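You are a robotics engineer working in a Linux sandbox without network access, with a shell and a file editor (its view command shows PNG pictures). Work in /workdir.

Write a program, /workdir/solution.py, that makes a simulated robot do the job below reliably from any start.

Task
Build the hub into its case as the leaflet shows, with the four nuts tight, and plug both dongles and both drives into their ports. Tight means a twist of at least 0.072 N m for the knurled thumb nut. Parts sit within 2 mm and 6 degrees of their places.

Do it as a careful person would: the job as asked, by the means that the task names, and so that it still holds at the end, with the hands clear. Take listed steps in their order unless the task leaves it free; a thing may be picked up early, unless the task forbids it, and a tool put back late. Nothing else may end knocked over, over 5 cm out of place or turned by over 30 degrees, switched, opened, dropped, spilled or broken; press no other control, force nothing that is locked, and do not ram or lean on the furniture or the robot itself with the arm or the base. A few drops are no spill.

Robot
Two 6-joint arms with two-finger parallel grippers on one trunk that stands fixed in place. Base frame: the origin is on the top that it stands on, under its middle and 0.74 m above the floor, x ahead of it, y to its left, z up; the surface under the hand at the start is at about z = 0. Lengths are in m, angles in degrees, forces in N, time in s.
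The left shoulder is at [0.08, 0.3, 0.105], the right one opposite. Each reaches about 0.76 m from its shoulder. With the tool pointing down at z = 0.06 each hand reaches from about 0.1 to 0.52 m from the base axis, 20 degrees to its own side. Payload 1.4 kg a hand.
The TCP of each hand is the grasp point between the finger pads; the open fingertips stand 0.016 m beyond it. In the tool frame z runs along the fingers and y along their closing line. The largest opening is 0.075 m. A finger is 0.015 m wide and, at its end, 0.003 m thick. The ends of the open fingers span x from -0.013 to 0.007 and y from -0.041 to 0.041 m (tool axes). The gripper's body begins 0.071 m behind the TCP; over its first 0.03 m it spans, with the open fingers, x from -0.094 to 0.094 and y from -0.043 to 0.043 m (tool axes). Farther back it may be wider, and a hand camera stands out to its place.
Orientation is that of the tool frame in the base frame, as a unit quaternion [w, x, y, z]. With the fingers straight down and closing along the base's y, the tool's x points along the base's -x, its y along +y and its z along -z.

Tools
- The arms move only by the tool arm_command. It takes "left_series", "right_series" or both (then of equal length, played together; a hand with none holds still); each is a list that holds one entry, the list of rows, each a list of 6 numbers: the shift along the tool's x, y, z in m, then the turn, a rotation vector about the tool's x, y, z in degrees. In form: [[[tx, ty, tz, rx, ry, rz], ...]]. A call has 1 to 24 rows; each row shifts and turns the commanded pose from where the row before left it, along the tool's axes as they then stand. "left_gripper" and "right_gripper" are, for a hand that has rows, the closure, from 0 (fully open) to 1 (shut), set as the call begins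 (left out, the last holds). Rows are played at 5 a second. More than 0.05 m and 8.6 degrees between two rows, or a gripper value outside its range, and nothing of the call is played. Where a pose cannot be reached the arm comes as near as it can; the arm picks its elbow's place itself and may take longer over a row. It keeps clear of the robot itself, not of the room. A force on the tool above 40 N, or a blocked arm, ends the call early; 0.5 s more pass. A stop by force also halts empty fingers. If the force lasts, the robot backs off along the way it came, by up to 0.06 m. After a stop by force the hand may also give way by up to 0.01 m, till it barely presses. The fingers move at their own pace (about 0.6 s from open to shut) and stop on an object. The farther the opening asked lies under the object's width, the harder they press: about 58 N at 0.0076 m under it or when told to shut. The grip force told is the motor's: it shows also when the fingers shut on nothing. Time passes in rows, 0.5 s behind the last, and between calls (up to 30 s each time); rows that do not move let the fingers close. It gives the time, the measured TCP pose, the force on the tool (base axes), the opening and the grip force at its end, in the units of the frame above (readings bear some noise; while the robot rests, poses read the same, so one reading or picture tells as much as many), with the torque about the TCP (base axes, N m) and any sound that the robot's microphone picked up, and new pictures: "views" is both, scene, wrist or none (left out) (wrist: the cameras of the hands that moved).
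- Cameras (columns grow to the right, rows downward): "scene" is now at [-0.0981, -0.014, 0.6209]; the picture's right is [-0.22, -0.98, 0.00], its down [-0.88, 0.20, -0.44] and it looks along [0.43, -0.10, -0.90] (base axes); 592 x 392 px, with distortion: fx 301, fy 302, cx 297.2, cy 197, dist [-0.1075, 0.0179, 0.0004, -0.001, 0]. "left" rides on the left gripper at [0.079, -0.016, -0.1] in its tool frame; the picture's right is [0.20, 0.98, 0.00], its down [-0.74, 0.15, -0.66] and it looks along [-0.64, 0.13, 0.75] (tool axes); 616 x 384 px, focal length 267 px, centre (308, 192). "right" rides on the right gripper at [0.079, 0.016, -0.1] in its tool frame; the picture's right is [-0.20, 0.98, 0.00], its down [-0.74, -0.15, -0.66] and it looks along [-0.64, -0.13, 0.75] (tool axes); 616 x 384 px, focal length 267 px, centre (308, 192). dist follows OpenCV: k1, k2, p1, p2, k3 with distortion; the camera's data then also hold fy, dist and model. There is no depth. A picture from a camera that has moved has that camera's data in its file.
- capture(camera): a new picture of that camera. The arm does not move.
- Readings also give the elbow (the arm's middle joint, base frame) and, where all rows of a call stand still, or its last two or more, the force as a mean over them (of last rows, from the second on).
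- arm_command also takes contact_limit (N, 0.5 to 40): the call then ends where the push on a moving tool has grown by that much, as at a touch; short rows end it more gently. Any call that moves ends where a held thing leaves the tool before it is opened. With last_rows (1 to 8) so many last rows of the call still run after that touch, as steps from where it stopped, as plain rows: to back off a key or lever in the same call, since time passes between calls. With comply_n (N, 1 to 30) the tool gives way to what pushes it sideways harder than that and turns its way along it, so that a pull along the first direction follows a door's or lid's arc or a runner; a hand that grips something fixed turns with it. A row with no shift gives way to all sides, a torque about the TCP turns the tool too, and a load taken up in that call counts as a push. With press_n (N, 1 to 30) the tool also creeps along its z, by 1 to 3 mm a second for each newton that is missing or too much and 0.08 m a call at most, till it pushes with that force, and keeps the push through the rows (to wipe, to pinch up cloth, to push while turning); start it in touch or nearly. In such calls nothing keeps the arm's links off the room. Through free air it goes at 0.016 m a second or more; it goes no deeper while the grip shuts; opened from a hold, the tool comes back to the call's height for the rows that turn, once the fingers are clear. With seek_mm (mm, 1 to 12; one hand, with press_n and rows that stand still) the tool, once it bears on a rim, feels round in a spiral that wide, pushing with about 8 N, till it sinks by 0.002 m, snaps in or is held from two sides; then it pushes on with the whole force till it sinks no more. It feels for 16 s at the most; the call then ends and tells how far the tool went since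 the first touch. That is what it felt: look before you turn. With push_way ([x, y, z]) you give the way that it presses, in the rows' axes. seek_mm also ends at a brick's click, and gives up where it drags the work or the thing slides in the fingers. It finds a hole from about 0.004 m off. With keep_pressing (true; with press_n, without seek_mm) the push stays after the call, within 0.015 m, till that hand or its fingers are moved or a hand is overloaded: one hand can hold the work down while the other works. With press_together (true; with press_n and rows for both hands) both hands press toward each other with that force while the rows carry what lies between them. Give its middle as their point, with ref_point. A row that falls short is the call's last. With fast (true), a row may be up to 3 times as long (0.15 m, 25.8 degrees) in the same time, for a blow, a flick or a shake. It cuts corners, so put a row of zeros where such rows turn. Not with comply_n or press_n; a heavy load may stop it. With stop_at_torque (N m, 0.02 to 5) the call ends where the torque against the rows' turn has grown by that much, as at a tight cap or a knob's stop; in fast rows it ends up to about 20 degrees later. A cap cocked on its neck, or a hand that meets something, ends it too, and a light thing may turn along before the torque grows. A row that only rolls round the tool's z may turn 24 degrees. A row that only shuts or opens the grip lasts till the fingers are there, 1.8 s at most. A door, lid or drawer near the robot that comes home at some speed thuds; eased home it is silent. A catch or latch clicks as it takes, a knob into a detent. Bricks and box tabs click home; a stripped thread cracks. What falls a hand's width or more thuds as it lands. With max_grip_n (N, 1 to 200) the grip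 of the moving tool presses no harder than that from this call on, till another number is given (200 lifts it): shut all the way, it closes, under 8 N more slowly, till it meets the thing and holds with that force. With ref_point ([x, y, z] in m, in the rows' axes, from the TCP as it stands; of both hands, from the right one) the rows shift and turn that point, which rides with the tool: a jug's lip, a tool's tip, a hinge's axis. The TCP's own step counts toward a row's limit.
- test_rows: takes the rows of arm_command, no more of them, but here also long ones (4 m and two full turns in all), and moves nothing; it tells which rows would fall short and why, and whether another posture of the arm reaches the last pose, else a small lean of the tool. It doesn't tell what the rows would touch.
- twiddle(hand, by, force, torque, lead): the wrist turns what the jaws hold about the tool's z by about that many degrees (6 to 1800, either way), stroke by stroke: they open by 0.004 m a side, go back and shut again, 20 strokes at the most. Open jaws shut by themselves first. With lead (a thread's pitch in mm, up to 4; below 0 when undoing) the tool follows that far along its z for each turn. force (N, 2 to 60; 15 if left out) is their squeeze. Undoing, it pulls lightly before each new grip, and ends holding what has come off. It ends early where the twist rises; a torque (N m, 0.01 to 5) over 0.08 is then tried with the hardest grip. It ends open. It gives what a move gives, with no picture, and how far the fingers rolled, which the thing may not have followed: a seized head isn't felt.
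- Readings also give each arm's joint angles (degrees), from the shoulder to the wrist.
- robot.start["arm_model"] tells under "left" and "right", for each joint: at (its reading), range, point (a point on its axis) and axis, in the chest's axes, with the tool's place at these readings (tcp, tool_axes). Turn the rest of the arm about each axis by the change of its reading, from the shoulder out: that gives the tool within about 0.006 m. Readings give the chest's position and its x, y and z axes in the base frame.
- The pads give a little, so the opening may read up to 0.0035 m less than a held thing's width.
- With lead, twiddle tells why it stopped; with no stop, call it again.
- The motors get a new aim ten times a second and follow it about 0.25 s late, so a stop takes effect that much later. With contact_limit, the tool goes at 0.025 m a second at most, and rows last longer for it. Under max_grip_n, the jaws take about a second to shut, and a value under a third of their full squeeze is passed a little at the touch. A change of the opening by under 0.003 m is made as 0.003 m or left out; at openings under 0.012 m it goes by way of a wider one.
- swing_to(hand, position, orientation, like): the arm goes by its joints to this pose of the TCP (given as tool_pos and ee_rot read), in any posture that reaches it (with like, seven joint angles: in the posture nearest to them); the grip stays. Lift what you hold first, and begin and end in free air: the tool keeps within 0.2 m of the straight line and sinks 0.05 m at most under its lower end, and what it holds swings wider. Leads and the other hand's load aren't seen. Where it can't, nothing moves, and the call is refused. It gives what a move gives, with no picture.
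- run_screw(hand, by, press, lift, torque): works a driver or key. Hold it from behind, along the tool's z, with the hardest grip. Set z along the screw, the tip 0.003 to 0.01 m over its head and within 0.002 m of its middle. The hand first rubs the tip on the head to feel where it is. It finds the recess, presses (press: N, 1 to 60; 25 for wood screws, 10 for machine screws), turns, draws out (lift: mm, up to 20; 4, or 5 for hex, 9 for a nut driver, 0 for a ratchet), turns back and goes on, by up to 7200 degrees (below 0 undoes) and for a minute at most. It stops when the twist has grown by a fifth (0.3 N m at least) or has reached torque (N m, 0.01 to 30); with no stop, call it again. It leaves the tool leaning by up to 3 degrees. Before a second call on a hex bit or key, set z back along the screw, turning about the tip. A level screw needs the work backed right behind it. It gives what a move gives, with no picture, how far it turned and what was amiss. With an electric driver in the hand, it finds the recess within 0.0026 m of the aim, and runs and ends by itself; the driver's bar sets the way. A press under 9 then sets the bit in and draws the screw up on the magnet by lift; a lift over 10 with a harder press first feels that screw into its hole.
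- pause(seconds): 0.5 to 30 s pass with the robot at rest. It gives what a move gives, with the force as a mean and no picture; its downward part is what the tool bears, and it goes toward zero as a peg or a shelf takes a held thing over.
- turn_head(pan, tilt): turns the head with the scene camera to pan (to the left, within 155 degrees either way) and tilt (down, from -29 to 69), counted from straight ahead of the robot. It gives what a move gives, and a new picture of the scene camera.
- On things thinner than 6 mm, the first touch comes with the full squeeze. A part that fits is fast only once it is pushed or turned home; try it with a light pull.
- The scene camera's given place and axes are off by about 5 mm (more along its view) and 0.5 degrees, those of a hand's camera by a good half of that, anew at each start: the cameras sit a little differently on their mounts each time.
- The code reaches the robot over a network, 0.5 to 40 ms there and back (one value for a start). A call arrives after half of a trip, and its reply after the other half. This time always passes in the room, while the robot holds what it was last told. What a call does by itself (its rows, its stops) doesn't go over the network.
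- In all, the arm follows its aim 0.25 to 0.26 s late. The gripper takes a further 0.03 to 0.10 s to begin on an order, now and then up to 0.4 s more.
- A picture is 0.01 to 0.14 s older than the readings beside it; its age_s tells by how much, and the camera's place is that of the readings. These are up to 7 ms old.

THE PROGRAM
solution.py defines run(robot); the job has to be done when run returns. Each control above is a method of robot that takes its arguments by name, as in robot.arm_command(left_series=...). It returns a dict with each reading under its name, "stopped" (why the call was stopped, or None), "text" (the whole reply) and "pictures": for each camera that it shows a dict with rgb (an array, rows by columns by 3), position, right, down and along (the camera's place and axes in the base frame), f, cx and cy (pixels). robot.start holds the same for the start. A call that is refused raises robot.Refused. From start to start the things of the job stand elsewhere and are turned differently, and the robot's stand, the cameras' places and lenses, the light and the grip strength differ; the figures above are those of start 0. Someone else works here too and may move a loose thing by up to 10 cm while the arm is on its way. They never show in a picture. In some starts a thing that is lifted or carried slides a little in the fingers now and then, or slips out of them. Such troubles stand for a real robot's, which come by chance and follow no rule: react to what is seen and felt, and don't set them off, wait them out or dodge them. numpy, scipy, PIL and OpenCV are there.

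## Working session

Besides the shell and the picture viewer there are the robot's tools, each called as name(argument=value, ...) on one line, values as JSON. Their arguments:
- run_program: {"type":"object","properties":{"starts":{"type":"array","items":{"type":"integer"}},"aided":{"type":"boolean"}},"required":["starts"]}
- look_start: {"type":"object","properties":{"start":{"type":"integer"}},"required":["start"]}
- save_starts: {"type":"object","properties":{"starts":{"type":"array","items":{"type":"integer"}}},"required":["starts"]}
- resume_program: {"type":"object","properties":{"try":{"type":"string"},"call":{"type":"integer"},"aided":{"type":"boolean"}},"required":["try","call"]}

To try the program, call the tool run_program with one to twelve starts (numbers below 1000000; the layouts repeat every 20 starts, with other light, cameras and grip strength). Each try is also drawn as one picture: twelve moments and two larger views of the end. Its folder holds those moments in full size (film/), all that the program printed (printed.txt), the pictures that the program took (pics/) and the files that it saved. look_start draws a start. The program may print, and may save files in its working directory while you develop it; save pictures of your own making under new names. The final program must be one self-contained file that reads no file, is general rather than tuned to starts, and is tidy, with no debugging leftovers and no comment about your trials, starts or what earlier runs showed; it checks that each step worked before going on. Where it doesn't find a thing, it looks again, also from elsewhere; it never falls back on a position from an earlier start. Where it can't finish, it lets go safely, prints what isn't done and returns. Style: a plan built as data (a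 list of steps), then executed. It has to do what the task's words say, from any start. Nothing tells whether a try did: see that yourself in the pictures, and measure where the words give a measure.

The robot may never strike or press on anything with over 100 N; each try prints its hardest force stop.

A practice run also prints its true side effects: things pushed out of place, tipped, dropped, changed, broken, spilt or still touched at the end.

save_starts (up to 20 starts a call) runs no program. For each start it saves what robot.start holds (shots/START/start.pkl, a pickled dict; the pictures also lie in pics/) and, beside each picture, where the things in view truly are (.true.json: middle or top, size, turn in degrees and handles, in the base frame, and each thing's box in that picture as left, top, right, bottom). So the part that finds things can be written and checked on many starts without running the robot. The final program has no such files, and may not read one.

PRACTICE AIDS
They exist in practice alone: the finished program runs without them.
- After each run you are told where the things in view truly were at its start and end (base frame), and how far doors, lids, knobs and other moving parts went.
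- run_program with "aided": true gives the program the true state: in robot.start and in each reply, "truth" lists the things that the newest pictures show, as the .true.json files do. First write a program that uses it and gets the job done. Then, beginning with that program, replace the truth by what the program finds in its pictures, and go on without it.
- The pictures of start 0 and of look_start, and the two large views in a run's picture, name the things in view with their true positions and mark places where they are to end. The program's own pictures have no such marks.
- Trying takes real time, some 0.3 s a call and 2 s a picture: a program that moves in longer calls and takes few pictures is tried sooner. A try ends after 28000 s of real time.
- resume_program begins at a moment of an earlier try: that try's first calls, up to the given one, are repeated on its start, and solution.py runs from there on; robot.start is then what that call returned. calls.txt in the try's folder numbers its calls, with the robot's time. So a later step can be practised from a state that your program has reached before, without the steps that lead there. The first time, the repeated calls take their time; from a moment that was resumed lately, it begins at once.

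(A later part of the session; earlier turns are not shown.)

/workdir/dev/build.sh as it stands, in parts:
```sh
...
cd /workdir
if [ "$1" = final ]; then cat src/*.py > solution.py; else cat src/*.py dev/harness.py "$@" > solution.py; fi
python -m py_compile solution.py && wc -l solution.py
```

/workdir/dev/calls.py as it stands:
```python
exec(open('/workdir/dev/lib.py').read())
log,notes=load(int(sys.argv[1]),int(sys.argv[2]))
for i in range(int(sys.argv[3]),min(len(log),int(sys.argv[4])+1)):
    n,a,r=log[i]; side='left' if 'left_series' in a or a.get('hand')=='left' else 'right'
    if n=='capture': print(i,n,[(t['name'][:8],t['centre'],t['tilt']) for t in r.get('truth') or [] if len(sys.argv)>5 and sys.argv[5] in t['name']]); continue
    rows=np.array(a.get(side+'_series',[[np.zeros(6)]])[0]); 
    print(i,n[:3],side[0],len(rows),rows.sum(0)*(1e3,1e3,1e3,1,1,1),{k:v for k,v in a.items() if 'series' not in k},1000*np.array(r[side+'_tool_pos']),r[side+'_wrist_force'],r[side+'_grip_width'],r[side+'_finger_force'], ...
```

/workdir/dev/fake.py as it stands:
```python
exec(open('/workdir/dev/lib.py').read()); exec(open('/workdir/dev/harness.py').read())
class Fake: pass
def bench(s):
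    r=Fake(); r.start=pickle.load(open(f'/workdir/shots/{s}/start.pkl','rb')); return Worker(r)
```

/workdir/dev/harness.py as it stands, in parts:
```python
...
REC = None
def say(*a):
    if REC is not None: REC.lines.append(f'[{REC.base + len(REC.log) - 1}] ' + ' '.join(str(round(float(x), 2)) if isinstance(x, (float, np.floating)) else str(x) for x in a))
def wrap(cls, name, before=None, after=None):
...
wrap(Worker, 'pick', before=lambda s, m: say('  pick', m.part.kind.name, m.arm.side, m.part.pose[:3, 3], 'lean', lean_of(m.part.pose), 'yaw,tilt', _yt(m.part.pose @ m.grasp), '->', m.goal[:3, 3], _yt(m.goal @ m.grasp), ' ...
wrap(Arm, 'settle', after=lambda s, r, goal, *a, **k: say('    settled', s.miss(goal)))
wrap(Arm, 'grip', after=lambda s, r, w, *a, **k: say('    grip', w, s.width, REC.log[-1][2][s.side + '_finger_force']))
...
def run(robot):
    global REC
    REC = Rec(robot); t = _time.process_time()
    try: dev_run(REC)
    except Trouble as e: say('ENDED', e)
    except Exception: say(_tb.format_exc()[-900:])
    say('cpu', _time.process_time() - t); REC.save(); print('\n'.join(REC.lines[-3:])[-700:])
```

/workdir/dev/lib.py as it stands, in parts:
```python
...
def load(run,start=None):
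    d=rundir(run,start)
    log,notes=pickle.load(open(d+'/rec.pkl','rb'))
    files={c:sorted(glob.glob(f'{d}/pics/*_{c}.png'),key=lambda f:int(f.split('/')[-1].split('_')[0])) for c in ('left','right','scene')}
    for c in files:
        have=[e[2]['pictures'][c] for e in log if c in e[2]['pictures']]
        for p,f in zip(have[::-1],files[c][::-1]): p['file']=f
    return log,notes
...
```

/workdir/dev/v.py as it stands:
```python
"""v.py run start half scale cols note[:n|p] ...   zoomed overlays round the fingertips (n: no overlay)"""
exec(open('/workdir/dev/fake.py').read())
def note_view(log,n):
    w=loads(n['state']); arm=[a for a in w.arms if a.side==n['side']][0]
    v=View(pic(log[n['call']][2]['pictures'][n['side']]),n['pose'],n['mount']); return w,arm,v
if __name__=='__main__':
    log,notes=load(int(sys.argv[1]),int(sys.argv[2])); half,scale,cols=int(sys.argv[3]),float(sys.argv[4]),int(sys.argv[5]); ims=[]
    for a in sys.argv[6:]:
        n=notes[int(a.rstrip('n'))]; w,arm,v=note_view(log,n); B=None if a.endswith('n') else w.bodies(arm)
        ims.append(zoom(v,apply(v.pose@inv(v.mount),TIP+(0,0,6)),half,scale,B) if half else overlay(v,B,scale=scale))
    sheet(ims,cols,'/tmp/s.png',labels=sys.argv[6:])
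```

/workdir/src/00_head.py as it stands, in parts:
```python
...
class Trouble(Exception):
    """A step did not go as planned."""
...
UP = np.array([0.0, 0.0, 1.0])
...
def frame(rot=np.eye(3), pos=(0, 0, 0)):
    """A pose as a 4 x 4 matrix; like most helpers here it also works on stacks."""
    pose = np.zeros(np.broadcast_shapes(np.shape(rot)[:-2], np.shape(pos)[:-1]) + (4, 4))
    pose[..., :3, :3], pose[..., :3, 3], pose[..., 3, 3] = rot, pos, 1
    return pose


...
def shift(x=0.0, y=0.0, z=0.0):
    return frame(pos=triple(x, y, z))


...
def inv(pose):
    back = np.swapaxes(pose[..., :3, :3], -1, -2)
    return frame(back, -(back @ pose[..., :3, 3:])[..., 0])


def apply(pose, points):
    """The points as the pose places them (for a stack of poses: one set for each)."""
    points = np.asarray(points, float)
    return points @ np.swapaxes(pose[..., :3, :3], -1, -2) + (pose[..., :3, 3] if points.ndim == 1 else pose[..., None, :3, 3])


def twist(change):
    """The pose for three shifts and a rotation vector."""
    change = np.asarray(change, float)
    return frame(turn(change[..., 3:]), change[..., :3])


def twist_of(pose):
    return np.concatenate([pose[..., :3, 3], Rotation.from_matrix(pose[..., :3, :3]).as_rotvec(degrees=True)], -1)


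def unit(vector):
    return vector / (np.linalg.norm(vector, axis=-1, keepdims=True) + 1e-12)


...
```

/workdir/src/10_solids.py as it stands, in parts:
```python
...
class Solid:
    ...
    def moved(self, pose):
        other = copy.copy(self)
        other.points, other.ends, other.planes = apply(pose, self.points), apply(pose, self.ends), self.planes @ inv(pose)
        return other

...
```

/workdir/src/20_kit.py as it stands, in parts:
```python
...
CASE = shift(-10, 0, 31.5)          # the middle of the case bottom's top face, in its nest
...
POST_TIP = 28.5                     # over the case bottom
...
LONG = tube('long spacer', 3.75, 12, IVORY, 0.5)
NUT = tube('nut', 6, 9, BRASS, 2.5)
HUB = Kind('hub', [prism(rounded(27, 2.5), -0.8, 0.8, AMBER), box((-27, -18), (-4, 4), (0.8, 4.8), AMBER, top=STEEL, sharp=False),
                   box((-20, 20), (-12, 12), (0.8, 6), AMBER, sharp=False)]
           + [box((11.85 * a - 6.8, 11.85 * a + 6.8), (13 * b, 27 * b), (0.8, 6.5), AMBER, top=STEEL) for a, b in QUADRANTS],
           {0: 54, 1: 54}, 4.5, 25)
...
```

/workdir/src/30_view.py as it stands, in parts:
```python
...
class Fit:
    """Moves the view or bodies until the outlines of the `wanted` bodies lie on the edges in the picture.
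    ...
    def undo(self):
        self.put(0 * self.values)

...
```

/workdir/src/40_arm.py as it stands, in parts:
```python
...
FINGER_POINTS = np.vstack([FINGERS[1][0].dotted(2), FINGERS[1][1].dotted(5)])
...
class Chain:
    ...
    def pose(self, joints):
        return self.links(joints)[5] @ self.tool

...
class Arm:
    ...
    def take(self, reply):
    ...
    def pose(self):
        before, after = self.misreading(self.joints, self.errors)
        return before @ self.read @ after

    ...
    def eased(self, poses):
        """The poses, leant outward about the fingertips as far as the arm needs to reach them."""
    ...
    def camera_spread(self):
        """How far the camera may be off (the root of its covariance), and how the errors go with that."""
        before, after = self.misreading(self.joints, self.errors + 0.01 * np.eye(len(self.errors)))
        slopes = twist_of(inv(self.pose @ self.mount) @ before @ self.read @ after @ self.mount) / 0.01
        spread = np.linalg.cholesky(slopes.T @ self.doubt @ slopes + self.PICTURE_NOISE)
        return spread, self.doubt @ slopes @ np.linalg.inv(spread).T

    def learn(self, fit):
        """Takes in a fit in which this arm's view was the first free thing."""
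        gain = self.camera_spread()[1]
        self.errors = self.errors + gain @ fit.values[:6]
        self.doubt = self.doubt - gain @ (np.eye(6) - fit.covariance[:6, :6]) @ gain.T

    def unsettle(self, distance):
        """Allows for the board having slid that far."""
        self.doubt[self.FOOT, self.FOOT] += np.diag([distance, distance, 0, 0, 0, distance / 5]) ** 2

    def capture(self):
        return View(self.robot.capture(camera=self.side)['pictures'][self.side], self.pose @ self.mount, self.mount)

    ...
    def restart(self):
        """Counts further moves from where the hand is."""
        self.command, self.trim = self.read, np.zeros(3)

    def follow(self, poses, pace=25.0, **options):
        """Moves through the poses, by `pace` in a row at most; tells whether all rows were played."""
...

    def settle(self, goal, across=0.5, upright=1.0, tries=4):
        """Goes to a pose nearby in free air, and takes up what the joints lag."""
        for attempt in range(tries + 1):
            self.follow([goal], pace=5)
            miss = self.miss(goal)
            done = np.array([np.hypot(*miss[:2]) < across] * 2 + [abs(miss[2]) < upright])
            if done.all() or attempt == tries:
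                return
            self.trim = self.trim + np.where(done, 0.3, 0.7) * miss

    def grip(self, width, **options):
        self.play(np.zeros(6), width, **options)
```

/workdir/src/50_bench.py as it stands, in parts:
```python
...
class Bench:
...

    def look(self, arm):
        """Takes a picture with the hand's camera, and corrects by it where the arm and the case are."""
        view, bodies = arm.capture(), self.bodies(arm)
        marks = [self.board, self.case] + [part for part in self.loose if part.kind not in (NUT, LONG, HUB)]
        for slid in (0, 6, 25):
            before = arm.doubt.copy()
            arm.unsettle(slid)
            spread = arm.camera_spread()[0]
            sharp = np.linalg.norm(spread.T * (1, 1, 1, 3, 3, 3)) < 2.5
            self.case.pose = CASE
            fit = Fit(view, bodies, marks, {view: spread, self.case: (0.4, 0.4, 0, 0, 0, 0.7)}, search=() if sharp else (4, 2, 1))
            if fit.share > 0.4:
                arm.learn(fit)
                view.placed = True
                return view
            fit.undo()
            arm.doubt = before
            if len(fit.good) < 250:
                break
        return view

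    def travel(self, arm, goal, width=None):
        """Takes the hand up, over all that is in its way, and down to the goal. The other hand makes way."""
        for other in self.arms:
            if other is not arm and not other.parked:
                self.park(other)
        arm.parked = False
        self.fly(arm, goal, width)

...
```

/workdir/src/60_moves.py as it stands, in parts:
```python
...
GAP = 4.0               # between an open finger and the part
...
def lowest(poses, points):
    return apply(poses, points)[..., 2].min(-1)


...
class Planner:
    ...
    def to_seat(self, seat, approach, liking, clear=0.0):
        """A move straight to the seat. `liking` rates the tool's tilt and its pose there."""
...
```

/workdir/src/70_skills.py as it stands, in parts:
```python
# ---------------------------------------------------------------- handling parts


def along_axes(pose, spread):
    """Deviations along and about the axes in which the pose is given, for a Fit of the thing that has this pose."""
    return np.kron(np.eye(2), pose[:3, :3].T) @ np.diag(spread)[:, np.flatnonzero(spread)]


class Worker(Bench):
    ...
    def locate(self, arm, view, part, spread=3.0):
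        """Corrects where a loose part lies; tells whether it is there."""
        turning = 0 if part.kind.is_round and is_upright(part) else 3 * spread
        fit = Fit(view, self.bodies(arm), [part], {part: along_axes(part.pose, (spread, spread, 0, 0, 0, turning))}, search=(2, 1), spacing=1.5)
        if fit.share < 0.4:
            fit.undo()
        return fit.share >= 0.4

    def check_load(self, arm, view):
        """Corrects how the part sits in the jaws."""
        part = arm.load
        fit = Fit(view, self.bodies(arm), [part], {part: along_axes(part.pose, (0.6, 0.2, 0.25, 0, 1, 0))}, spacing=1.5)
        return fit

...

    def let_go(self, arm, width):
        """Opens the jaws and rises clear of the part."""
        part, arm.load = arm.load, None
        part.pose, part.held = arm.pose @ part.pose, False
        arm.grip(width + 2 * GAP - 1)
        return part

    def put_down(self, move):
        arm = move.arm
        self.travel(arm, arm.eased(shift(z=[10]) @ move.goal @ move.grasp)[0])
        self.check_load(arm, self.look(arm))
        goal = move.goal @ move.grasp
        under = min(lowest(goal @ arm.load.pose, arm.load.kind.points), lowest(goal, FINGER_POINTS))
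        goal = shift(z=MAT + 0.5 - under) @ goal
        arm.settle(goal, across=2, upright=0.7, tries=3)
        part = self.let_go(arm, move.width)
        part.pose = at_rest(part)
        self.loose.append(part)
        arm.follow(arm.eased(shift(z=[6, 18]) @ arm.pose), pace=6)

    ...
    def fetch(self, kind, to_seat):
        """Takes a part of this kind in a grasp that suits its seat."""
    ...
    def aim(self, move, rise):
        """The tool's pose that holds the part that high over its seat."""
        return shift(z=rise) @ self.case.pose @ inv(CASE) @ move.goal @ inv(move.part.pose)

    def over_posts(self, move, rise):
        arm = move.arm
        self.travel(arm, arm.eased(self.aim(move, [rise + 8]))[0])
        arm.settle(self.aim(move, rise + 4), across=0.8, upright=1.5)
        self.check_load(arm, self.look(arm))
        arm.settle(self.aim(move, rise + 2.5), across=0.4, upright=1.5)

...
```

View /tmp/s.png

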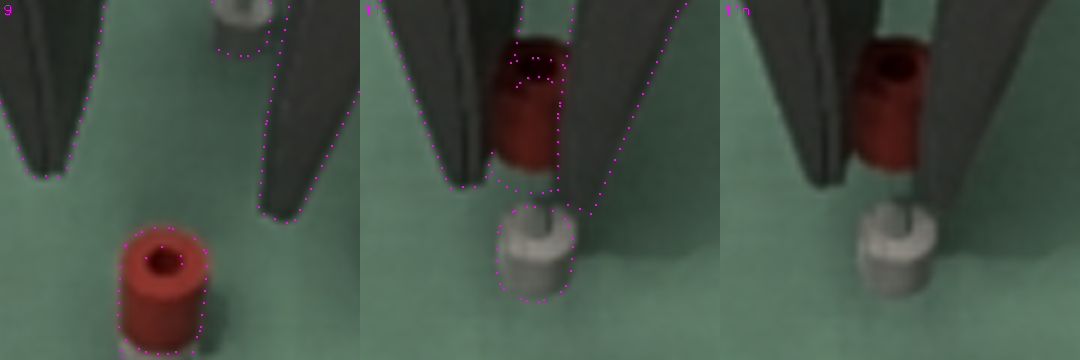

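```bash
cd /workdir && python - <<'E'
p='src/40_arm.py'; s=open(p).read()
a=s.index("    def settle("); b=s.index("    def grip(")
s=s[:a]+'''    def approach(self, goal, back, across=0.45, tries=4):
        """Comes to the goal from `back` till it ends in line with it: coming the same way, the joints lag the same."""
        way = unit(back)
        for gain in (0.9, 0.7, 0.5, 0.5, 0.5)[:tries]:
            self.follow([frame(pos=back) @ goal] * 2 + [goal] * 2, pace=2.5)
            miss = self.miss(goal)
            along = miss @ way
            if np.linalg.norm(miss - along * way) < across and abs(along) < 2:
                return
            self.trim = self.trim + gain * (miss - np.clip(along, -0.8, 0.8) * way)

'''+s[b:]
open(p,'w').write(s)

p='src/50_bench.py'; s=open(p).read()
a=s.index("    def look("); b=s.index("    def travel(")
s=s[:a]+'''    def look(self, arm, strained=False):
        """Takes a picture with the hand's camera, and corrects by it where the case is and, unless it is strained, the arm."""
        view, bodies = arm.capture(), self.bodies(arm)
        marks = [self.board, self.case] + [part for part in self.loose if part.kind not in (NUT, LONG, HUB)]
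        for slid in (1.5 * strained, 6, 25):
            before = arm.doubt.copy()
            arm.unsettle(slid, strained)
            spread = arm.camera_spread()[0]
            sharp = np.linalg.norm(spread.T * (1, 1, 1, 3, 3, 3)) < 2.5
            self.case.pose = CASE
            fit = Fit(view, bodies, marks, {view: spread, self.case: (0.4, 0.4, 0, 0, 0, 0.7)}, search=() if sharp else (4, 2, 1))
            view.placed = fit.share > 0.4
            if view.placed and not strained:
                arm.learn(fit)
                break
            arm.doubt = before
            if view.placed:
                break
            fit.undo()
            if len(fit.good) < 250:
                break
        return view

'''+s[b:]
open(p,'w').write(s)

p='src/40_arm.py'; s=open(p).read()
a=s.index("    def unsettle("); b=s.index("    def capture(")
s=s[:a]+'''    def unsettle(self, distance, strained=False):
        """Allows for the board having slid that far, and for the arm being bent by a push."""
        self.doubt[self.FOOT, self.FOOT] += np.diag([distance, distance, 0, 0, 0, distance / 5]) ** 2
        self.doubt[self.PASSING, self.PASSING] += strained * np.diag([0.15, 0.15, 0.15, 0.4, 0.4, 0.4]) ** 2

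'''+s[b:]
open(p,'w').write(s)

p='src/70_skills.py'; s=open(p).read()
a=s.index("    def check_load("); b=s.index("    def let_go(")
s=s[:a]+'''    def check_load(self, arm, view, spread=(0.45, 0.15, 1.1, 0, 1, 0)):
        """Corrects how the part sits in the jaws."""
        part = arm.load
        return Fit(view, self.bodies(arm), [part], {part: along_axes(part.pose, spread)}, search=(1.5, 1), spacing=1.5)

    def pick(self, move):
        arm, part = move.arm, move.part
        rise = apply(part.pose, part.kind.points)[:, 2].max() - lowest(part.pose @ move.grasp, FINGER_POINTS) + 3
        self.travel(arm, shift(z=rise + 5) @ part.pose @ move.grasp, width=move.width + 2 * GAP)
        view = self.look(arm)
        if not self.locate(arm, view, part):
            raise Trouble(f'the {part.kind.name} is not where it was')
        goal = part.pose @ move.grasp
        arm.approach(shift(z=rise) @ goal, 5 * UP, across=0.7)
        arm.follow([goal] * 2, pace=3)
        before = arm.pose
        arm.grip(0, max_grip_n=part.kind.squeeze)
        if not move.width - 4 < arm.width < move.width + 1:
            raise Trouble(f'the jaws did not close on the {part.kind.name}')
        off = twist_of(inv(min(before, arm.pose, key=lambda pose: pose[2, 3])) @ goal)
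        say('    closed', before[:3, 3] - goal[:3, 3], arm.pose[:3, 3] - goal[:3, 3])
        self.loose.remove(part)
        part.pose, part.held, arm.load = twist(off * (1, 0, 1, 0, 1, 0)) @ inv(move.grasp), True, part
        arm.follow([shift(z=6) @ goal, *arm.eased(shift(z=[16]) @ goal)], pace=4)
        self.check_load(arm, self.look(arm))

'''+s[b:]
s=s.replace("arm.settle(goal, across=2, upright=0.7, tries=3)","arm.follow([goal] * 2, pace=2.5)")
a=s.index("    def over_posts(")
s=s[:a]+'''    def slip_on(self, move, rise, depth, enough):
        """Brings the part over the posts and pecks with it till it sinks on them."""
        arm, part = move.arm, move.part
        self.travel(arm, arm.eased(self.aim(move, [rise + 9]))[0])
        for offset in PECKS:
            arm.follow([self.aim(move, rise + 5)], pace=3)
            self.check_load(arm, self.look(arm))
            aside = frame(pos=arm.pose[:3, :2] @ offset * (1, 1, 0))
            arm.approach(aside @ self.aim(move, rise + 3), 5 * UP)
            arm.follow([aside @ self.aim(move, rise - depth)] * 2, pace=1.5)
            miss = arm.miss(self.aim(move, rise))
            say('   peck', offset, miss, arm.force)
            if miss[2] > enough and np.hypot(*miss[:2]) < 2.5:
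                return
            if part.kind.is_round and miss[2] < 5:
                view = self.look(arm, strained=True)
                tool = view.pose @ inv(arm.mount)
                sunk = self.aim(move, rise - 0.3)[2, 3] - tool[2, 3]
                say('   blocked, sunk', sunk)
                part.pose = inv(tool) @ shift(z=sunk) @ tool @ part.pose
                self.check_load(arm, view, (1.5, 0.15, 0.35, 0, 2, 0))
        raise Trouble(f'the {part.kind.name} does not go onto the posts')

    def stack(self, kind, seat):
        """Slips a spacer or a plate over the posts and down to its seat."""
        rise = POST_TIP - seat[2, 3] + kind.bottom
        move = self.fetch(kind, lambda planner: planner.to_seat(CASE @ seat, rise + 4, lambda tilts, tools: -0.08 * np.abs(tilts - 12), clear=1.2))
        arm = move.arm
        depth = min(9, rise + 2)
        self.slip_on(move, rise, depth, min(5.5, rise - 2))
        arm.follow([self.aim(move, -0.5)] * 2, pace=3)
        say('down', arm.miss(self.aim(move, 0)), arm.force); self.look(arm, True)
        part = self.let_go(arm, move.width)
        arm.follow([*arm.eased(shift(z=[rise, rise + 8]) @ arm.pose)], pace=6)
        part.pose = self.case.pose @ seat
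        self.case.solids = self.case.solids + [solid.moved(seat) for solid in kind.solids]
        self.look(arm)

    def screw(self, kind, seat):
        rise = POST_TIP - seat[2, 3] + kind.bottom
        move = self.fetch(kind, lambda planner: planner.to_seat(CASE @ seat, rise + 2, lambda tilts, tools: -1.0 * np.abs(tilts)))
        arm = move.arm
        self.slip_on(move, rise, 6, 1.0)
        self.look(arm, True)
        for _ in range(3):
            reply = arm.take(self.robot.twiddle(hand=arm.side, by=1800, force=15, torque=0.12, lead=0.5))
            say('twiddled', arm.miss(self.aim(move, 0)), arm.force, arm.width); self.look(arm, True)
            if reply['stopped']:
                break
        arm.restart()
        arm.load = None
        arm.follow(arm.eased(shift(z=[6, 16]) @ arm.pose), pace=6)
        self.case.solids = self.case.solids + [solid.moved(seat) for solid in kind.solids]
        self.look(arm)


'''
s=s.replace('''def along_axes(''','''# How far beside the aim each further peck goes, along the tool's x and y.
PECKS = np.array([(0, 0), (0, 0), (0, 0), (0.9, 0), (-0.9, 0), (0, 0.8), (0, -0.8), (1.7, 0), (-1.7, 0), (0, 0)])


def along_axes(''',1).replace("handling parts\n\n\n# How","handling parts\n\n# How")
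open(p,'w').write(s)
p='dev/harness.py'; s=open(p).read()
s=s.replace("wrap(Arm, 'settle', after=lambda s, r, goal, *a, **k: say('    settled', s.miss(goal)))","wrap(Arm, 'approach', after=lambda s, r, goal, *a, **k: say('    approached', s.miss(goal), 'trim', s.trim))")
s=s.replace("print('\\n'.join(REC.lines[-3:])[-700:])","print('\\n'.join(REC.lines[-2:])[-500:])")
open(p,'w').write(s)
E
echo "STOP = 11" > /tmp/x.py; dev/build.sh dev/x_truthfind.py /tmp/x.py
```

```text
1316 solution.py
```

run_program(starts=[0,7], aided=true)

```text
start 0: the program ran to its end; ended at 97 s after 46 calls; force stops 0; side effects: hc kit is still touched; picture: runs/013_start0/film.png
truly, at the start (base frame, m): soldered hub middle [0.321, 0.18, 0.028], turned -90.0 degrees; case cover middle [0.321, -0.09, 0.026], turned -90.0 degrees; knurled thumb nut middle [0.428, 0.233, 0.015], turned 5.0 degrees; knurled thumb nut middle [0.441, 0.162, 0.015], turned -59.0 degrees; short dongle middle [0.399, 0.155, 0.023], turned -90.0 degrees; long drive middle [0.387, -0.11, 0.023], turned -90.0 degrees; short dongle middle [0.399, -0.065, 0.023], turned -90.0 degrees; long drive middle [0.387, 0.2, 0.023], turned -90.0 degrees; yellow towel middle [0.311, 0.431, 0.022], its own corners [[0.363, 0.542, 0.007], [0.267, 0.53, 0.001], [0.25, 0.473, 0.009], [0.389, 0.339, 0.001]], 20% lying open; teal t-shirt middle [0.268, -0.529, 0.046], its own corners (two of the hem, then the upper outer ends) [[0.169, -0.486, 0.002], [0.201, -0.505, 0.001], [0.171, -0.569, 0.03], [0.171, -0.554, 0.004]], the middle of its top edge [0.326, -0.55, 0.078], 12% lying open; case bottom middle [0.311, 0.045, 0.043], turned -90.0 degrees; case kit board middle [0.321, 0.045, 0.015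], turned -90.0 degrees; hub case leaflet middle [0.593, 0.047, 0.133], turned -91.0 degrees
truly, at the end (base frame, m): soldered hub middle [0.321, 0.18, 0.028], turned -90.0 degrees; case cover middle [0.321, -0.09, 0.026], turned -90.0 degrees; long spacer middle [0.163, 0.055, 0.006], turned 69.0 degrees; short spacer middle [0.206, -0.06, 0.019], turned -90.0 degrees; long spacer middle [0.26, -0.014, 0.016], turned -179.0 degrees; short spacer middle [0.38, -0.162, 0.013], turned 9.0 degrees; long spacer middle [0.185, -0.108, 0.016], turned 136.0 degrees; knurled thumb nut middle [0.428, 0.233, 0.015], turned 5.0 degrees; knurled thumb nut middle [0.441, 0.162, 0.015], turned -59.0 degrees; short dongle middle [0.399, 0.155, 0.023], turned -90.0 degrees; short dongle middle [0.399, -0.065, 0.023], turned -90.0 degrees; long drive middle [0.387, 0.2, 0.023], turned -90.0 degrees; case bottom middle [0.311, 0.045, 0.043], turned -90.0 degrees; case kit board middle [0.321, 0.045, 0.015], turned -90.0 degrees; teal t-shirt middle [0.268, -0.529, 0.046], its own corners (two of the hem, then the upper outer ends) [[0.169, -0.486, 0.002], [0.201, -0.505, 0.001], [0.171, -0.569, 0.03], [0.171, -0.554, 0.004]], the middle of its top edge [0.326, -0.55, 0.078], 12% lying open; hub case leaflet middle [0.593, 0.047, 0.133], turned -91.0 degrees
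[46] ENDED the jaws did not close on the short spacer
[46] cpu 4.56

start 7: the program ran to its end; ended at 409 s after 226 calls; force stops 0; side effects: none; picture: runs/013_start7/film.png
truly, at the start (base frame, m): soldered hub middle [0.371, 0.13, 0.028], turned -90.0 degrees; case cover middle [0.371, -0.14, 0.026], turned -90.0 degrees; knurled thumb nut middle [0.451, 0.207, 0.015], turned -100.0 degrees; short dongle middle [0.449, 0.105, 0.023], turned -90.0 degrees; long drive middle [0.437, -0.16, 0.023], turned -90.0 degrees; short dongle middle [0.449, -0.115, 0.023], turned -90.0 degrees; long drive middle [0.437, 0.15, 0.023], turned -90.0 degrees; yellow towel middle [0.361, 0.381, 0.022], its own corners [[0.413, 0.492, 0.007], [0.317, 0.48, 0.001], [0.3, 0.423, 0.009], [0.439, 0.289, 0.001]], 20% lying open; teal t-shirt middle [0.318, -0.579, 0.046], its own corners (two of the hem, then the upper outer ends) [[0.219, -0.536, 0.002], [0.251, -0.555, 0.001], [0.221, -0.619, 0.03], [0.221, -0.604, 0.004]], the middle of its top edge [0.376, -0.6, 0.078], 12% lying open; case bottom middle [0.361, -0.005, 0.043], turned -90.0 degrees; case kit board middle [0.371, -0.005, 0.015], turned -90.0 degrees; hub case leaflet middle [0.643, -0.021, 0.133], turned -89.0 degrees
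truly, at the end (base frame, m): soldered hub middle [0.361, -0.005, 0.044], turned -91.0 degrees; case cover middle [0.371, -0.14, 0.026], turned -90.0 degrees; long spacer middle [0.338, -0.028, 0.048], turned 54.0 degrees; long spacer middle [0.338, 0.018, 0.048], turned -68.0 degrees; short spacer middle [0.338, 0.019, 0.036], turned -90.0 degrees; long spacer middle [0.192, 0.073, 0.006], turned 104.0 degrees; short spacer middle [0.338, -0.028, 0.036], turned -48.0 degrees; long spacer middle [0.233, -0.133, 0.016], turned 27.0 degrees; knurled thumb nut middle [0.379, 0.038, 0.015], turned 64.0 degrees; knurled thumb nut middle [0.436, 0.042, 0.015], turned -130.0 degrees; knurled thumb nut middle [0.451, 0.207, 0.015], turned -100.0 degrees; short dongle middle [0.449, 0.105, 0.023], turned -90.0 degrees; long drive middle [0.437, -0.16, 0.023], turned -90.0 degrees; short dongle middle [0.449, -0.115, 0.023], turned -90.0 degrees; long drive middle [0.437, 0.15, 0.023], turned -90.0 degrees; yellow towel middle [0.361, 0.381, 0.022], its own corners [[0.413, 0.492, 0.007], [0.317, 0.48, 0.001], [0.3, 0.423, 0.009], [0.439, 0.289, 0.001]], 20% lying open
[226] ENDED the long spacer is not where it was
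[226] cpu 19.04
```

```bash
cd /workdir && export OMP_NUM_THREADS=1; grep -A12 "STEP 0" runs/013_start0/log.txt | cut -c1-200; python dev/calls.py 13 0 40 46 "short sp" | cut -c1-200; grep -v "look \|grip\|CHECK\|truth" runs/013_start7/log.txt | cut -c1-170 | tail -n +6;  python dev/v.py 13 0 40 4 3 9 9n
```

```text
[37] STEP 0 stack short spacer [-23.4 -23.4   4. ]
[37]   pick short spacer left [-115. -141.   19.] lean 0.0 yaw,tilt [-0. 10.] -> [-33.4 -23.4  35.5] [-0. 10.] merit 0.74
[42]     look left note 8 placed share 0.65 n 546 [-0.55 -0.05 -0.37 -0.05 -0.09 -0.05] [0.56 0.02 0.   0.   0.   0.03]
[42]     locate short spacer note 9 True share 0.79 n 44 [-114.47 -141.16   19.  ] [ 0.53 -0.16  0.    0.    0.    0.  ]
[44]     approached [-0.17 -0.48 -0.14] trim [-0.64  0.29 -2.56]
[46]     grip 0 2.0 19.3
[46]   TROUBLE in pick : the jaws did not close on the short spacer
[46] ENDED the jaws did not close on the short spacer
[46] cpu 4.56
40 arm l 24 [ 178.6 -393.9   79.4   11.3   17.1   13.5] {'left_gripper': 0.7933333333333333} [214.4 -32.6  85.3] [-0.9, 3.3, -1.4] 0.016 0.0 86.3 
41 arm l 6 [ 21.  -73.6  33.1  -1.    1.    3.3] {'left_gripper': 0.7933333333333333} [ 199.9 -108.5   56.7] [2.0, -7.0, 1.5] 0.016 0.0 88.0 
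42 capture [('short sp', [0.206, -0.06, 0.019], 0), ('short sp', [0.206, -0.096, 0.019], 0)]
43 arm l 6 [ 1.8  0.1  5.1 -0.1  0.   0.1] {} [ 198.1 -109.2   51.7] [0.6, 0.5, 0.5] 0.016 0.1 89.9 
44 arm l 7 [1.2 0.2 2.3 0.  0.  0.1] {} [ 197.5 -108.5   48.2] [0.8, 0.2, 1.4] 0.016 0.1 91.8 
45 arm l 5 [ 2.   0.3 10.   0.   0.  -0.1] {} [ 196.5 -109.    38.4] [0.0, 0.1, 0.7] 0.016 0.0 93.4 
46 arm l 1 [0. 0. 0. 0. 0. 0.] {'left_gripper': 1.0, 'max_grip_n': 20} [ 195.9 -108.7   36.2] [-0.8, 3.0, 0.6] 0.002 19.3 96.8 
[34]   pick short spacer left [-115. -141.   19.] lean 0.0 yaw,tilt [-120.   10.] -> [-33.4 -23.4  35.5] [-90.  10.] merit 0.74
[39]     locate short spacer note 9 True share 0.79 n 44 [-115.   -140.99   19.  ] [0.   0.01 0.   0.   0.   0.  ]
[43]     approached [-0.21  0.66 -2.03] trim [-0.22 -0.88  0.46]
[45]     closed [-0.11  0.06 -1.85] [-0.51 -0.49  1.32]
[47]     load note 11 share 0.23 n 19 [ 0.28  0.01 11.77] [ 0.02  0.02 -0.51 -0.02  0.01  0.  ]
[50]     load note 13 share 0.36 n 22 [ 0.74  0.   13.57] [ 0.07  0.13 -1.85  0.03 -0.02 -0.  ]
[54]     approached [-0.07 -0.13  0.28] trim [0.99 0.36 1.11]
[55]    peck [0. 0.] [-0.39 -0.07  8.48] [ 1.71 -1.39  1.1 ]
[56] down [-0.48 -0.17 -1.56] [0.4 0.  1.2]
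[60] STEP 1 stack short spacer [-23.4  23.4   4. ]
[60]   pick short spacer left [-115. -105.   19.] lean 0.0 yaw,tilt [-0. 10.] -> [-33.4  23.4  35.5] [-0. 10.] merit 0.74
[62]     locate short spacer note 17 True share 0.79 n 45 [-114.49 -105.07   19.  ] [ 0.51 -0.07  0.    0.    0.    0.  ]
[65]     approached [-0.05  0.25 -1.57] trim [-0.46 -0.36 -1.85]
[67]     closed [-0.24 -0.23  1.77] [-0.52 -0.17  0.38]
[69]     load note 19 share 0.41 n 19 [ 0.12  0.   13.68] [-0.01  0.   -0.13  0.    0.    0.  ]
[72]     load note 21 share 0.54 n 21 [ 0.18  0.01 13.64] [-0.06  0.01  0.03  0.    0.02  0.  ]
[75]     approached [0.02 0.4  0.28] trim [ 0.3   0.39 -1.26]
[76]    peck [0. 0.] [0.02 0.15 8.4 ] [-0.29 -0.9   0.  ]
[77] down [-0.12  0.05 -1.62] [0.19 0.7  0.8 ]
[81] STEP 2 stack short spacer [ 23.4 -23.4   4. ]
[81]   pick short spacer left [-115.  105.   19.] lean 0.0 yaw,tilt [-0. 10.] -> [ 13.4 -23.4  35.5] [-45.  10.] merit 0.74
[83]     locate short spacer note 25 True share 0.79 n 45 [-115.25  104.95   19.  ] [-0.25 -0.05  0.    0.    0.    0.  ]
[87]     approached [ 0.02 -0.44  0.16] trim [-0.76  0.06 -1.56]
[89]     closed [-0.18 -0.33  1.08] [-0.83  0.45 -1.03]
[91]     load note 27 share 0.61 n 20 [-0.36  0.02 12.48] [-0.05  0.02 -0.25  0.    0.01  0.  ]
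[94]     load note 29 share 0.43 n 20 [-0.35  0.03 12.45] [-0.01  0.01  0.02  0.    0.    0.  ]
[96]     approached [ 0.28  0.26 -0.91] trim [-0.61 -0.88 -1.17]
[97]    peck [0. 0.] [ 0.26 -0.16 11.29] [ 2.42 -3.08  0.4 ]
[98] down [-0.07 -0.01 -0.54] [ 4.23 -4.67  2.3 ]
[102] STEP 3 stack short spacer [23.4 23.4  4. ]
[102]   pick short spacer left [-115.  141.   19.] lean 0.0 yaw,tilt [-0. 10.] -> [13.4 23.4 35.5] [-0. 10.] merit 0.74
[104]     locate short spacer note 33 True share 0.8 n 46 [-114.55  140.91   19.  ] [ 0.45 -0.09  0.    0.    0.    0.  ]
[106]     approached [-0.19 -0.25 -0.14] trim [ 0.23  0.92 -1.17]
[108]     closed [0.11 0.45 0.18] [-0.26  0.67 -1.39]
[110]     load note 35 share 0.65 n 20 [-0.22 -0.01 11.09] [ 0.1  -0.01  0.72  0.   -0.03  0.  ]
[113]     load note 37 share 0.57 n 18 [-0.24 -0.02 11.15] [ 0.04 -0.01 -0.06  0.   -0.02  0.  ]
[115]     approached [-0.37  0.17 -0.89] trim [ 0.27 -0.57  0.42]
[116]    peck [0. 0.] [0.2  0.   7.99] [ 1.01 -0.79  0.6 ]
[117] down [ -0.33   0.1  -16.62] [ 2.3  -0.48  6.3 ]
[121] STEP 4 stack hub [0.  0.  8.8]
[121]   pick hub left [  0.  135.   24.8] lean 0.0 yaw,tilt [-90.  15.] -> [-10.    0.   40.3] [-90.  15.] merit 2.16
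[123]     locate hub note 41 True share 0.46 n 430 [  0.11 134.99  24.8 ] [ 0.11 -0.01  0.    0.    0.    0.17]
[125]     approached [ 0.24 -0.38  0.01] trim [-0.23 -0.51 -1.02]
[127]     closed [ 0.23 -0.05  1.69] [ 0.27 -0.15  0.5 ]
[129]     load note 43 share 0.51 n 415 [ 0.4   0.14 12.  ] [ 0.14 -0.72 -0.17 -0.24 -0.    0.  ]
[132]     load note 45 share 0.41 n 413 [ 0.4   0.13 11.99] [-0.01 -0.    0.01 -0.01 -0.    0.  ]
[136]     approached [ 0.89 -0.22  1.26] trim [ 0.73  0.22 -1.44]
[137]    peck [0. 0.] [-0.2  0.7  7.9] [0.2 0.  0.6]
[138] down [-0.21  0.16 -0.28] [ 0.2 -0.6  0.3]
[142] STEP 5 stack long spacer [-23.4 -23.4  15.6]
[170]   pick long spacer left [-99.   -68.    16.25] lean 0.0 yaw,tilt [-0. 10.] -> [-33.4 -23.4  47.1] [-0. 10.] merit 0.74
[175]     locate long spacer note 59 True share 0.82 n 52 [-98.6  -67.96  16.25] [0.4  0.04 0.   0.   0.   0.  ]
[177]     approached [-0.27  0.08 -0.62] trim [ 0.02  0.29 -2.09]
[179]     closed [ 0.46 -0.12  0.79] [0.38 0.27 0.3 ]
[181]     load note 61 share 0.62 n 26 [ 0.81 -0.05 15.33] [ 0.14 -0.05  0.06  0.   -0.12  0.  ]
[184]     load note 63 share 0.6 n 7 [ 0.45 -0.05 13.68] [ 0.07 -0.    1.69  0.    0.13  0.  ]
[187]     approached [-0.03  0.37 -1.2 ] trim [ 1.16  0.54 -0.65]
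[188]    peck [0. 0.] [0.05 0.06 8.1 ] [ 0.8  -0.29  1.  ]
[189] down [-0.26 -0.26 -2.31] [ 2.23 -3.48  3.5 ]
[193] STEP 6 stack long spacer [-23.4  23.4  15.6]
[193]   pick long spacer left [-82.   -24.    16.25] lean 0.0 yaw,tilt [-0. 10.] -> [-33.4  23.4  47.1] [-0. 10.] merit 0.74
[195]     locate long spacer note 67 True share 0.78 n 52 [-81.86 -23.95  16.25] [0.14 0.05 0.   0.   0.   0.  ]
[197]     approached [ 0.02 -0.65  0.48] trim [-0.08  1.02 -1.87]
[199]     closed [0.26 0.5  1.12] [-0.13  1.18 -1.06]
[201]     load note 69 share 0.85 n 23 [ 0.31  0.01 14.23] [-0.06  0.01 -0.12  0.    0.1   0.  ]
[204]     load note 71 share 0.5 n 11 [ 0.34  0.02 14.19] [-0.04  0.01  0.03  0.    0.07  0.  ]
[208]     approached [-0.95 -0.04 -0.58] trim [-0.77 -0.67  0.15]
[209]    peck [0. 0.] [-0.11 -0.87  0.91] [ 5.84 -5.16  5.6 ]
[210]    blocked, sunk 0.04
[210]     load note 73 share 0.5 n 11 [ 0.36  0.02 14.13] [-0.03  0.01  0.01 -0.    0.29 -0.  ]
[212]     load note 75 share 0.33 n 9 [ 0.4   0.03 14.15] [-0.03  0.   -0.03 -0.    0.05 -0.  ]
[216]     approached [-0.32  0.54 -0.76] trim [-0.6  -0.48 -1.73]
[217]    peck [0. 0.] [-0.16  0.18  8.58] [ 0.71 -0.69  0.6 ]
[218] down [ 0.02  0.24 -0.74] [-0.41  0.9   1.  ]
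[222] STEP 7 stack long spacer [ 23.4 -23.4  15.6]
[222]   pick long spacer right [-179.     78.      6.05] lean 0.0 yaw,tilt [-0. 10.] -> [ 13.4 -23.4  47.1] [-0. 10.] merit 0.74
[226]     locate long spacer note 79 False share 0.2 n 7 [-179.     78.      6.05] [0. 0. 0. 0. 0. 0.]
[226]   TROUBLE in pick : the long spacer is not where it was
[226] ENDED the long spacer is not where it was
[226] cpu 19.04
```

View /tmp/s.png

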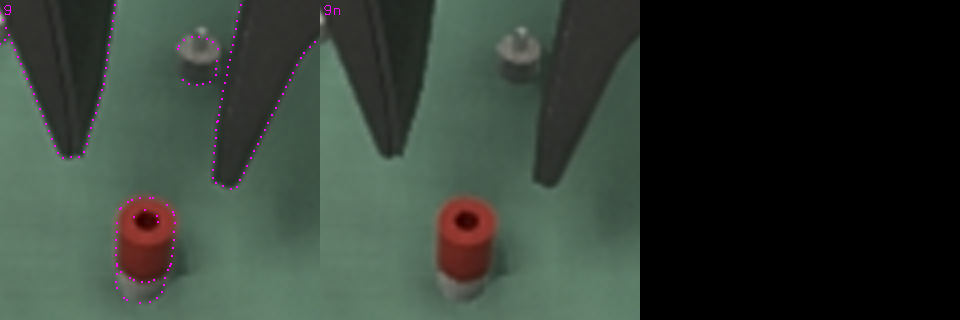

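```bash
cd /workdir && ls runs/013_start0/film; tail -3 runs/013_start0/calls.txt | cut -c1-300; python - <<'E'
import pickle
log,notes=pickle.load(open('/workdir/runs/013_start0/rec.pkl','rb'))
print(log[46][2]['text'][:900])
import cv2,glob
f=sorted(glob.glob('/workdir/runs/013_start0/film/*'))
print(cv2.imread(f[-1]).shape)
E
```

```text
00_0s.png
01_6s.png
02_24s.png
03_29s.png
04_35s.png
05_42s.png
06_52s.png
07_59s.png
08_69s.png
09_80s.png
10_92s.png
11_97s.png
44 91.8 s arm_command
45 93.4 s arm_command
46 96.8 s arm_command
clock: 96.8
left_tool_pos: [0.1959, -0.1087, 0.0362]
left_ee_rot: [0.09, 0.025, 0.995, -0.026]
left_wrist_force: [-0.8, 3.0, 0.6]
left_mean force: [-0.07, 0.75, 0.58]
left_wrist_torque: [-0.07, 0.01, 0.0]
left_grip_width: 0.002
left_finger_force: 19.3
left_joint angles: [69.6, 34.8, 0.0, 78.3, 60.2, 98.5, 66.2]
left_elbow: [0.12, 0.1401, 0.3221]
right_tool_pos: [0.3, -0.3835, 0.1866]
right_ee_rot: [0.193, 0.187, 0.963, -0.035]
right_wrist_force: [-0.4, 1.4, -1.0]
right_mean force: [-0.77, 0.83, -0.96]
right_wrist_torque: [-0.04, 0.03, 0.0]
right_grip_width: 0.0
right_finger_force: 42.8
right_joint angles: [-19.1, -13.5, 0.0, 102.7, 68.3, 90.8, 2.7]
right_elbow: [0.0199, -0.2861, 0.3621]
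left joints allow a turn about the tool's z of: [190.0, -50.0]
chest position: [-0.0, -0.0002, 0.1051]
chest axes: [[1.0, 0.0, 0.0], [0.0, 1.0, 0.0], [0.0, 0.0, 1.0]]
head pan, tilt: [-12.8, 64.0]
(400, 640, 3)
```

View /workdir/runs/013_start0/film.png

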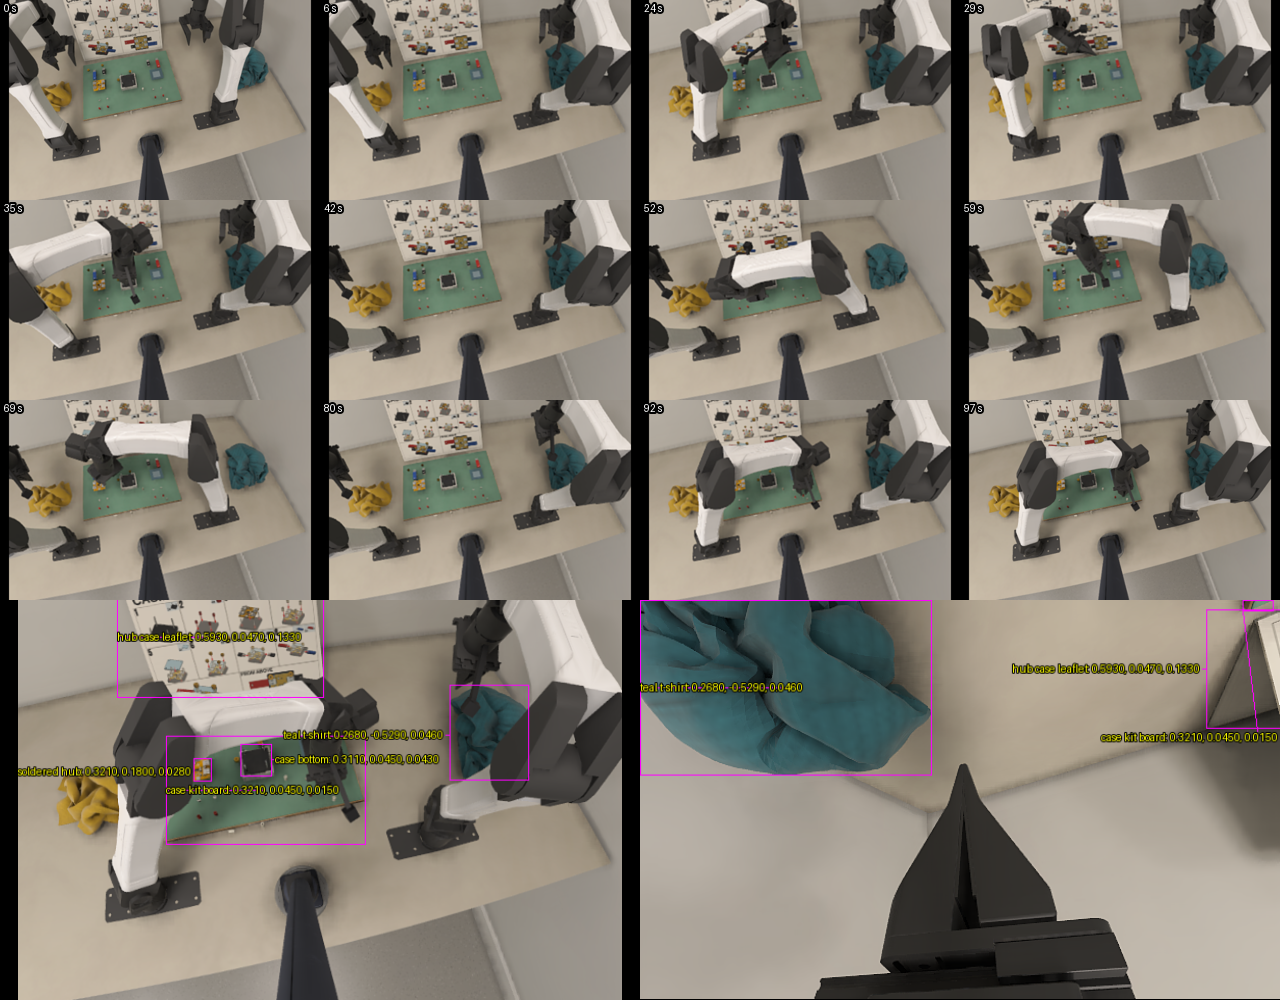

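```bash
cd /workdir && export OMP_NUM_THREADS=1; python dev/calls.py 13 7 114 121 "short sp" | cut -c1-250;  python dev/calls.py 13 7 30 226 | grep -B1 max_grip | grep -v "^--" | awk '{print $1, $(NF-2), $(NF-1), $NF}' | paste - - ; python dev/v.py 13 7 32 5 4 11 13 38 39 61 63 73 79
```

```text
114 arm l 7 [ 0.8  0.2  1.8 -0.1  0.  -0.4] {} [382.3  15.4  77.8] [9.7, -7.0, 1.4] 0.0062 46.0 194.6 
115 arm l 8 [-0.4 -1.6 -1.5  0.   0.   0. ] {} [382.5  13.4  81.3] [5.1, -3.2, 1.8] 0.0062 45.9 196.7 
116 arm l 9 [ 2.6 -0.2 11.7  0.   0.1  0. ] {} [382.   13.7  69.4] [1.0, -0.8, 0.6] 0.0062 46.3 199.1 
117 arm l 8 [ 3.9  0.2 19.7  0.  -0.1  0. ] {} [382.4  13.8  65.5] [2.3, -0.5, 6.3] 0.0062 45.3 201.2 
118 capture [('short sp', [0.384, -0.029, 0.036], 0), ('short sp', [0.385, 0.018, 0.053], 8), ('short sp', [0.338, 0.018, 0.036], 0), ('short sp', [0.338, -0.028, 0.036], 0)]
119 arm l 1 [0. 0. 0. 0. 0. 0.] {'left_gripper': 0.8066666666666666} [382.9  14.2  66.4] [1.1, -0.1, -0.2] 0.0143 0.0 202.6 
120 arm l 10 [-12.3   0.3 -53.2   0.8  -0.7   0. ] {} [383.5  14.6 102.3] [-2.3, 1.8, -1.7] 0.0143 0.0 205.2 
121 capture [('short sp', [0.384, -0.029, 0.036], 0), ('short sp', [0.385, 0.018, 0.036], 0), ('short sp', [0.338, 0.018, 0.036], 0), ('short sp', [0.338, -0.028, 0.036], 0)]
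44 0.016 0.1 86.4	45 0.0062 51.4 87.7
66 0.0142 0.0 122.7	67 0.0062 49.0 123.8
88 0.0143 0.1 156.4	89 0.0062 47.0 157.6
107 0.0143 0.0 185.4	108 0.0062 46.2 186.5
126 0.0617 0.1 215.7	127 0.053 21.3 216.9
178 0.016 0.2 332.4	179 0.0062 51.3 333.8
198 0.0142 0.1 361.3	199 0.0062 24.1 363.0
```

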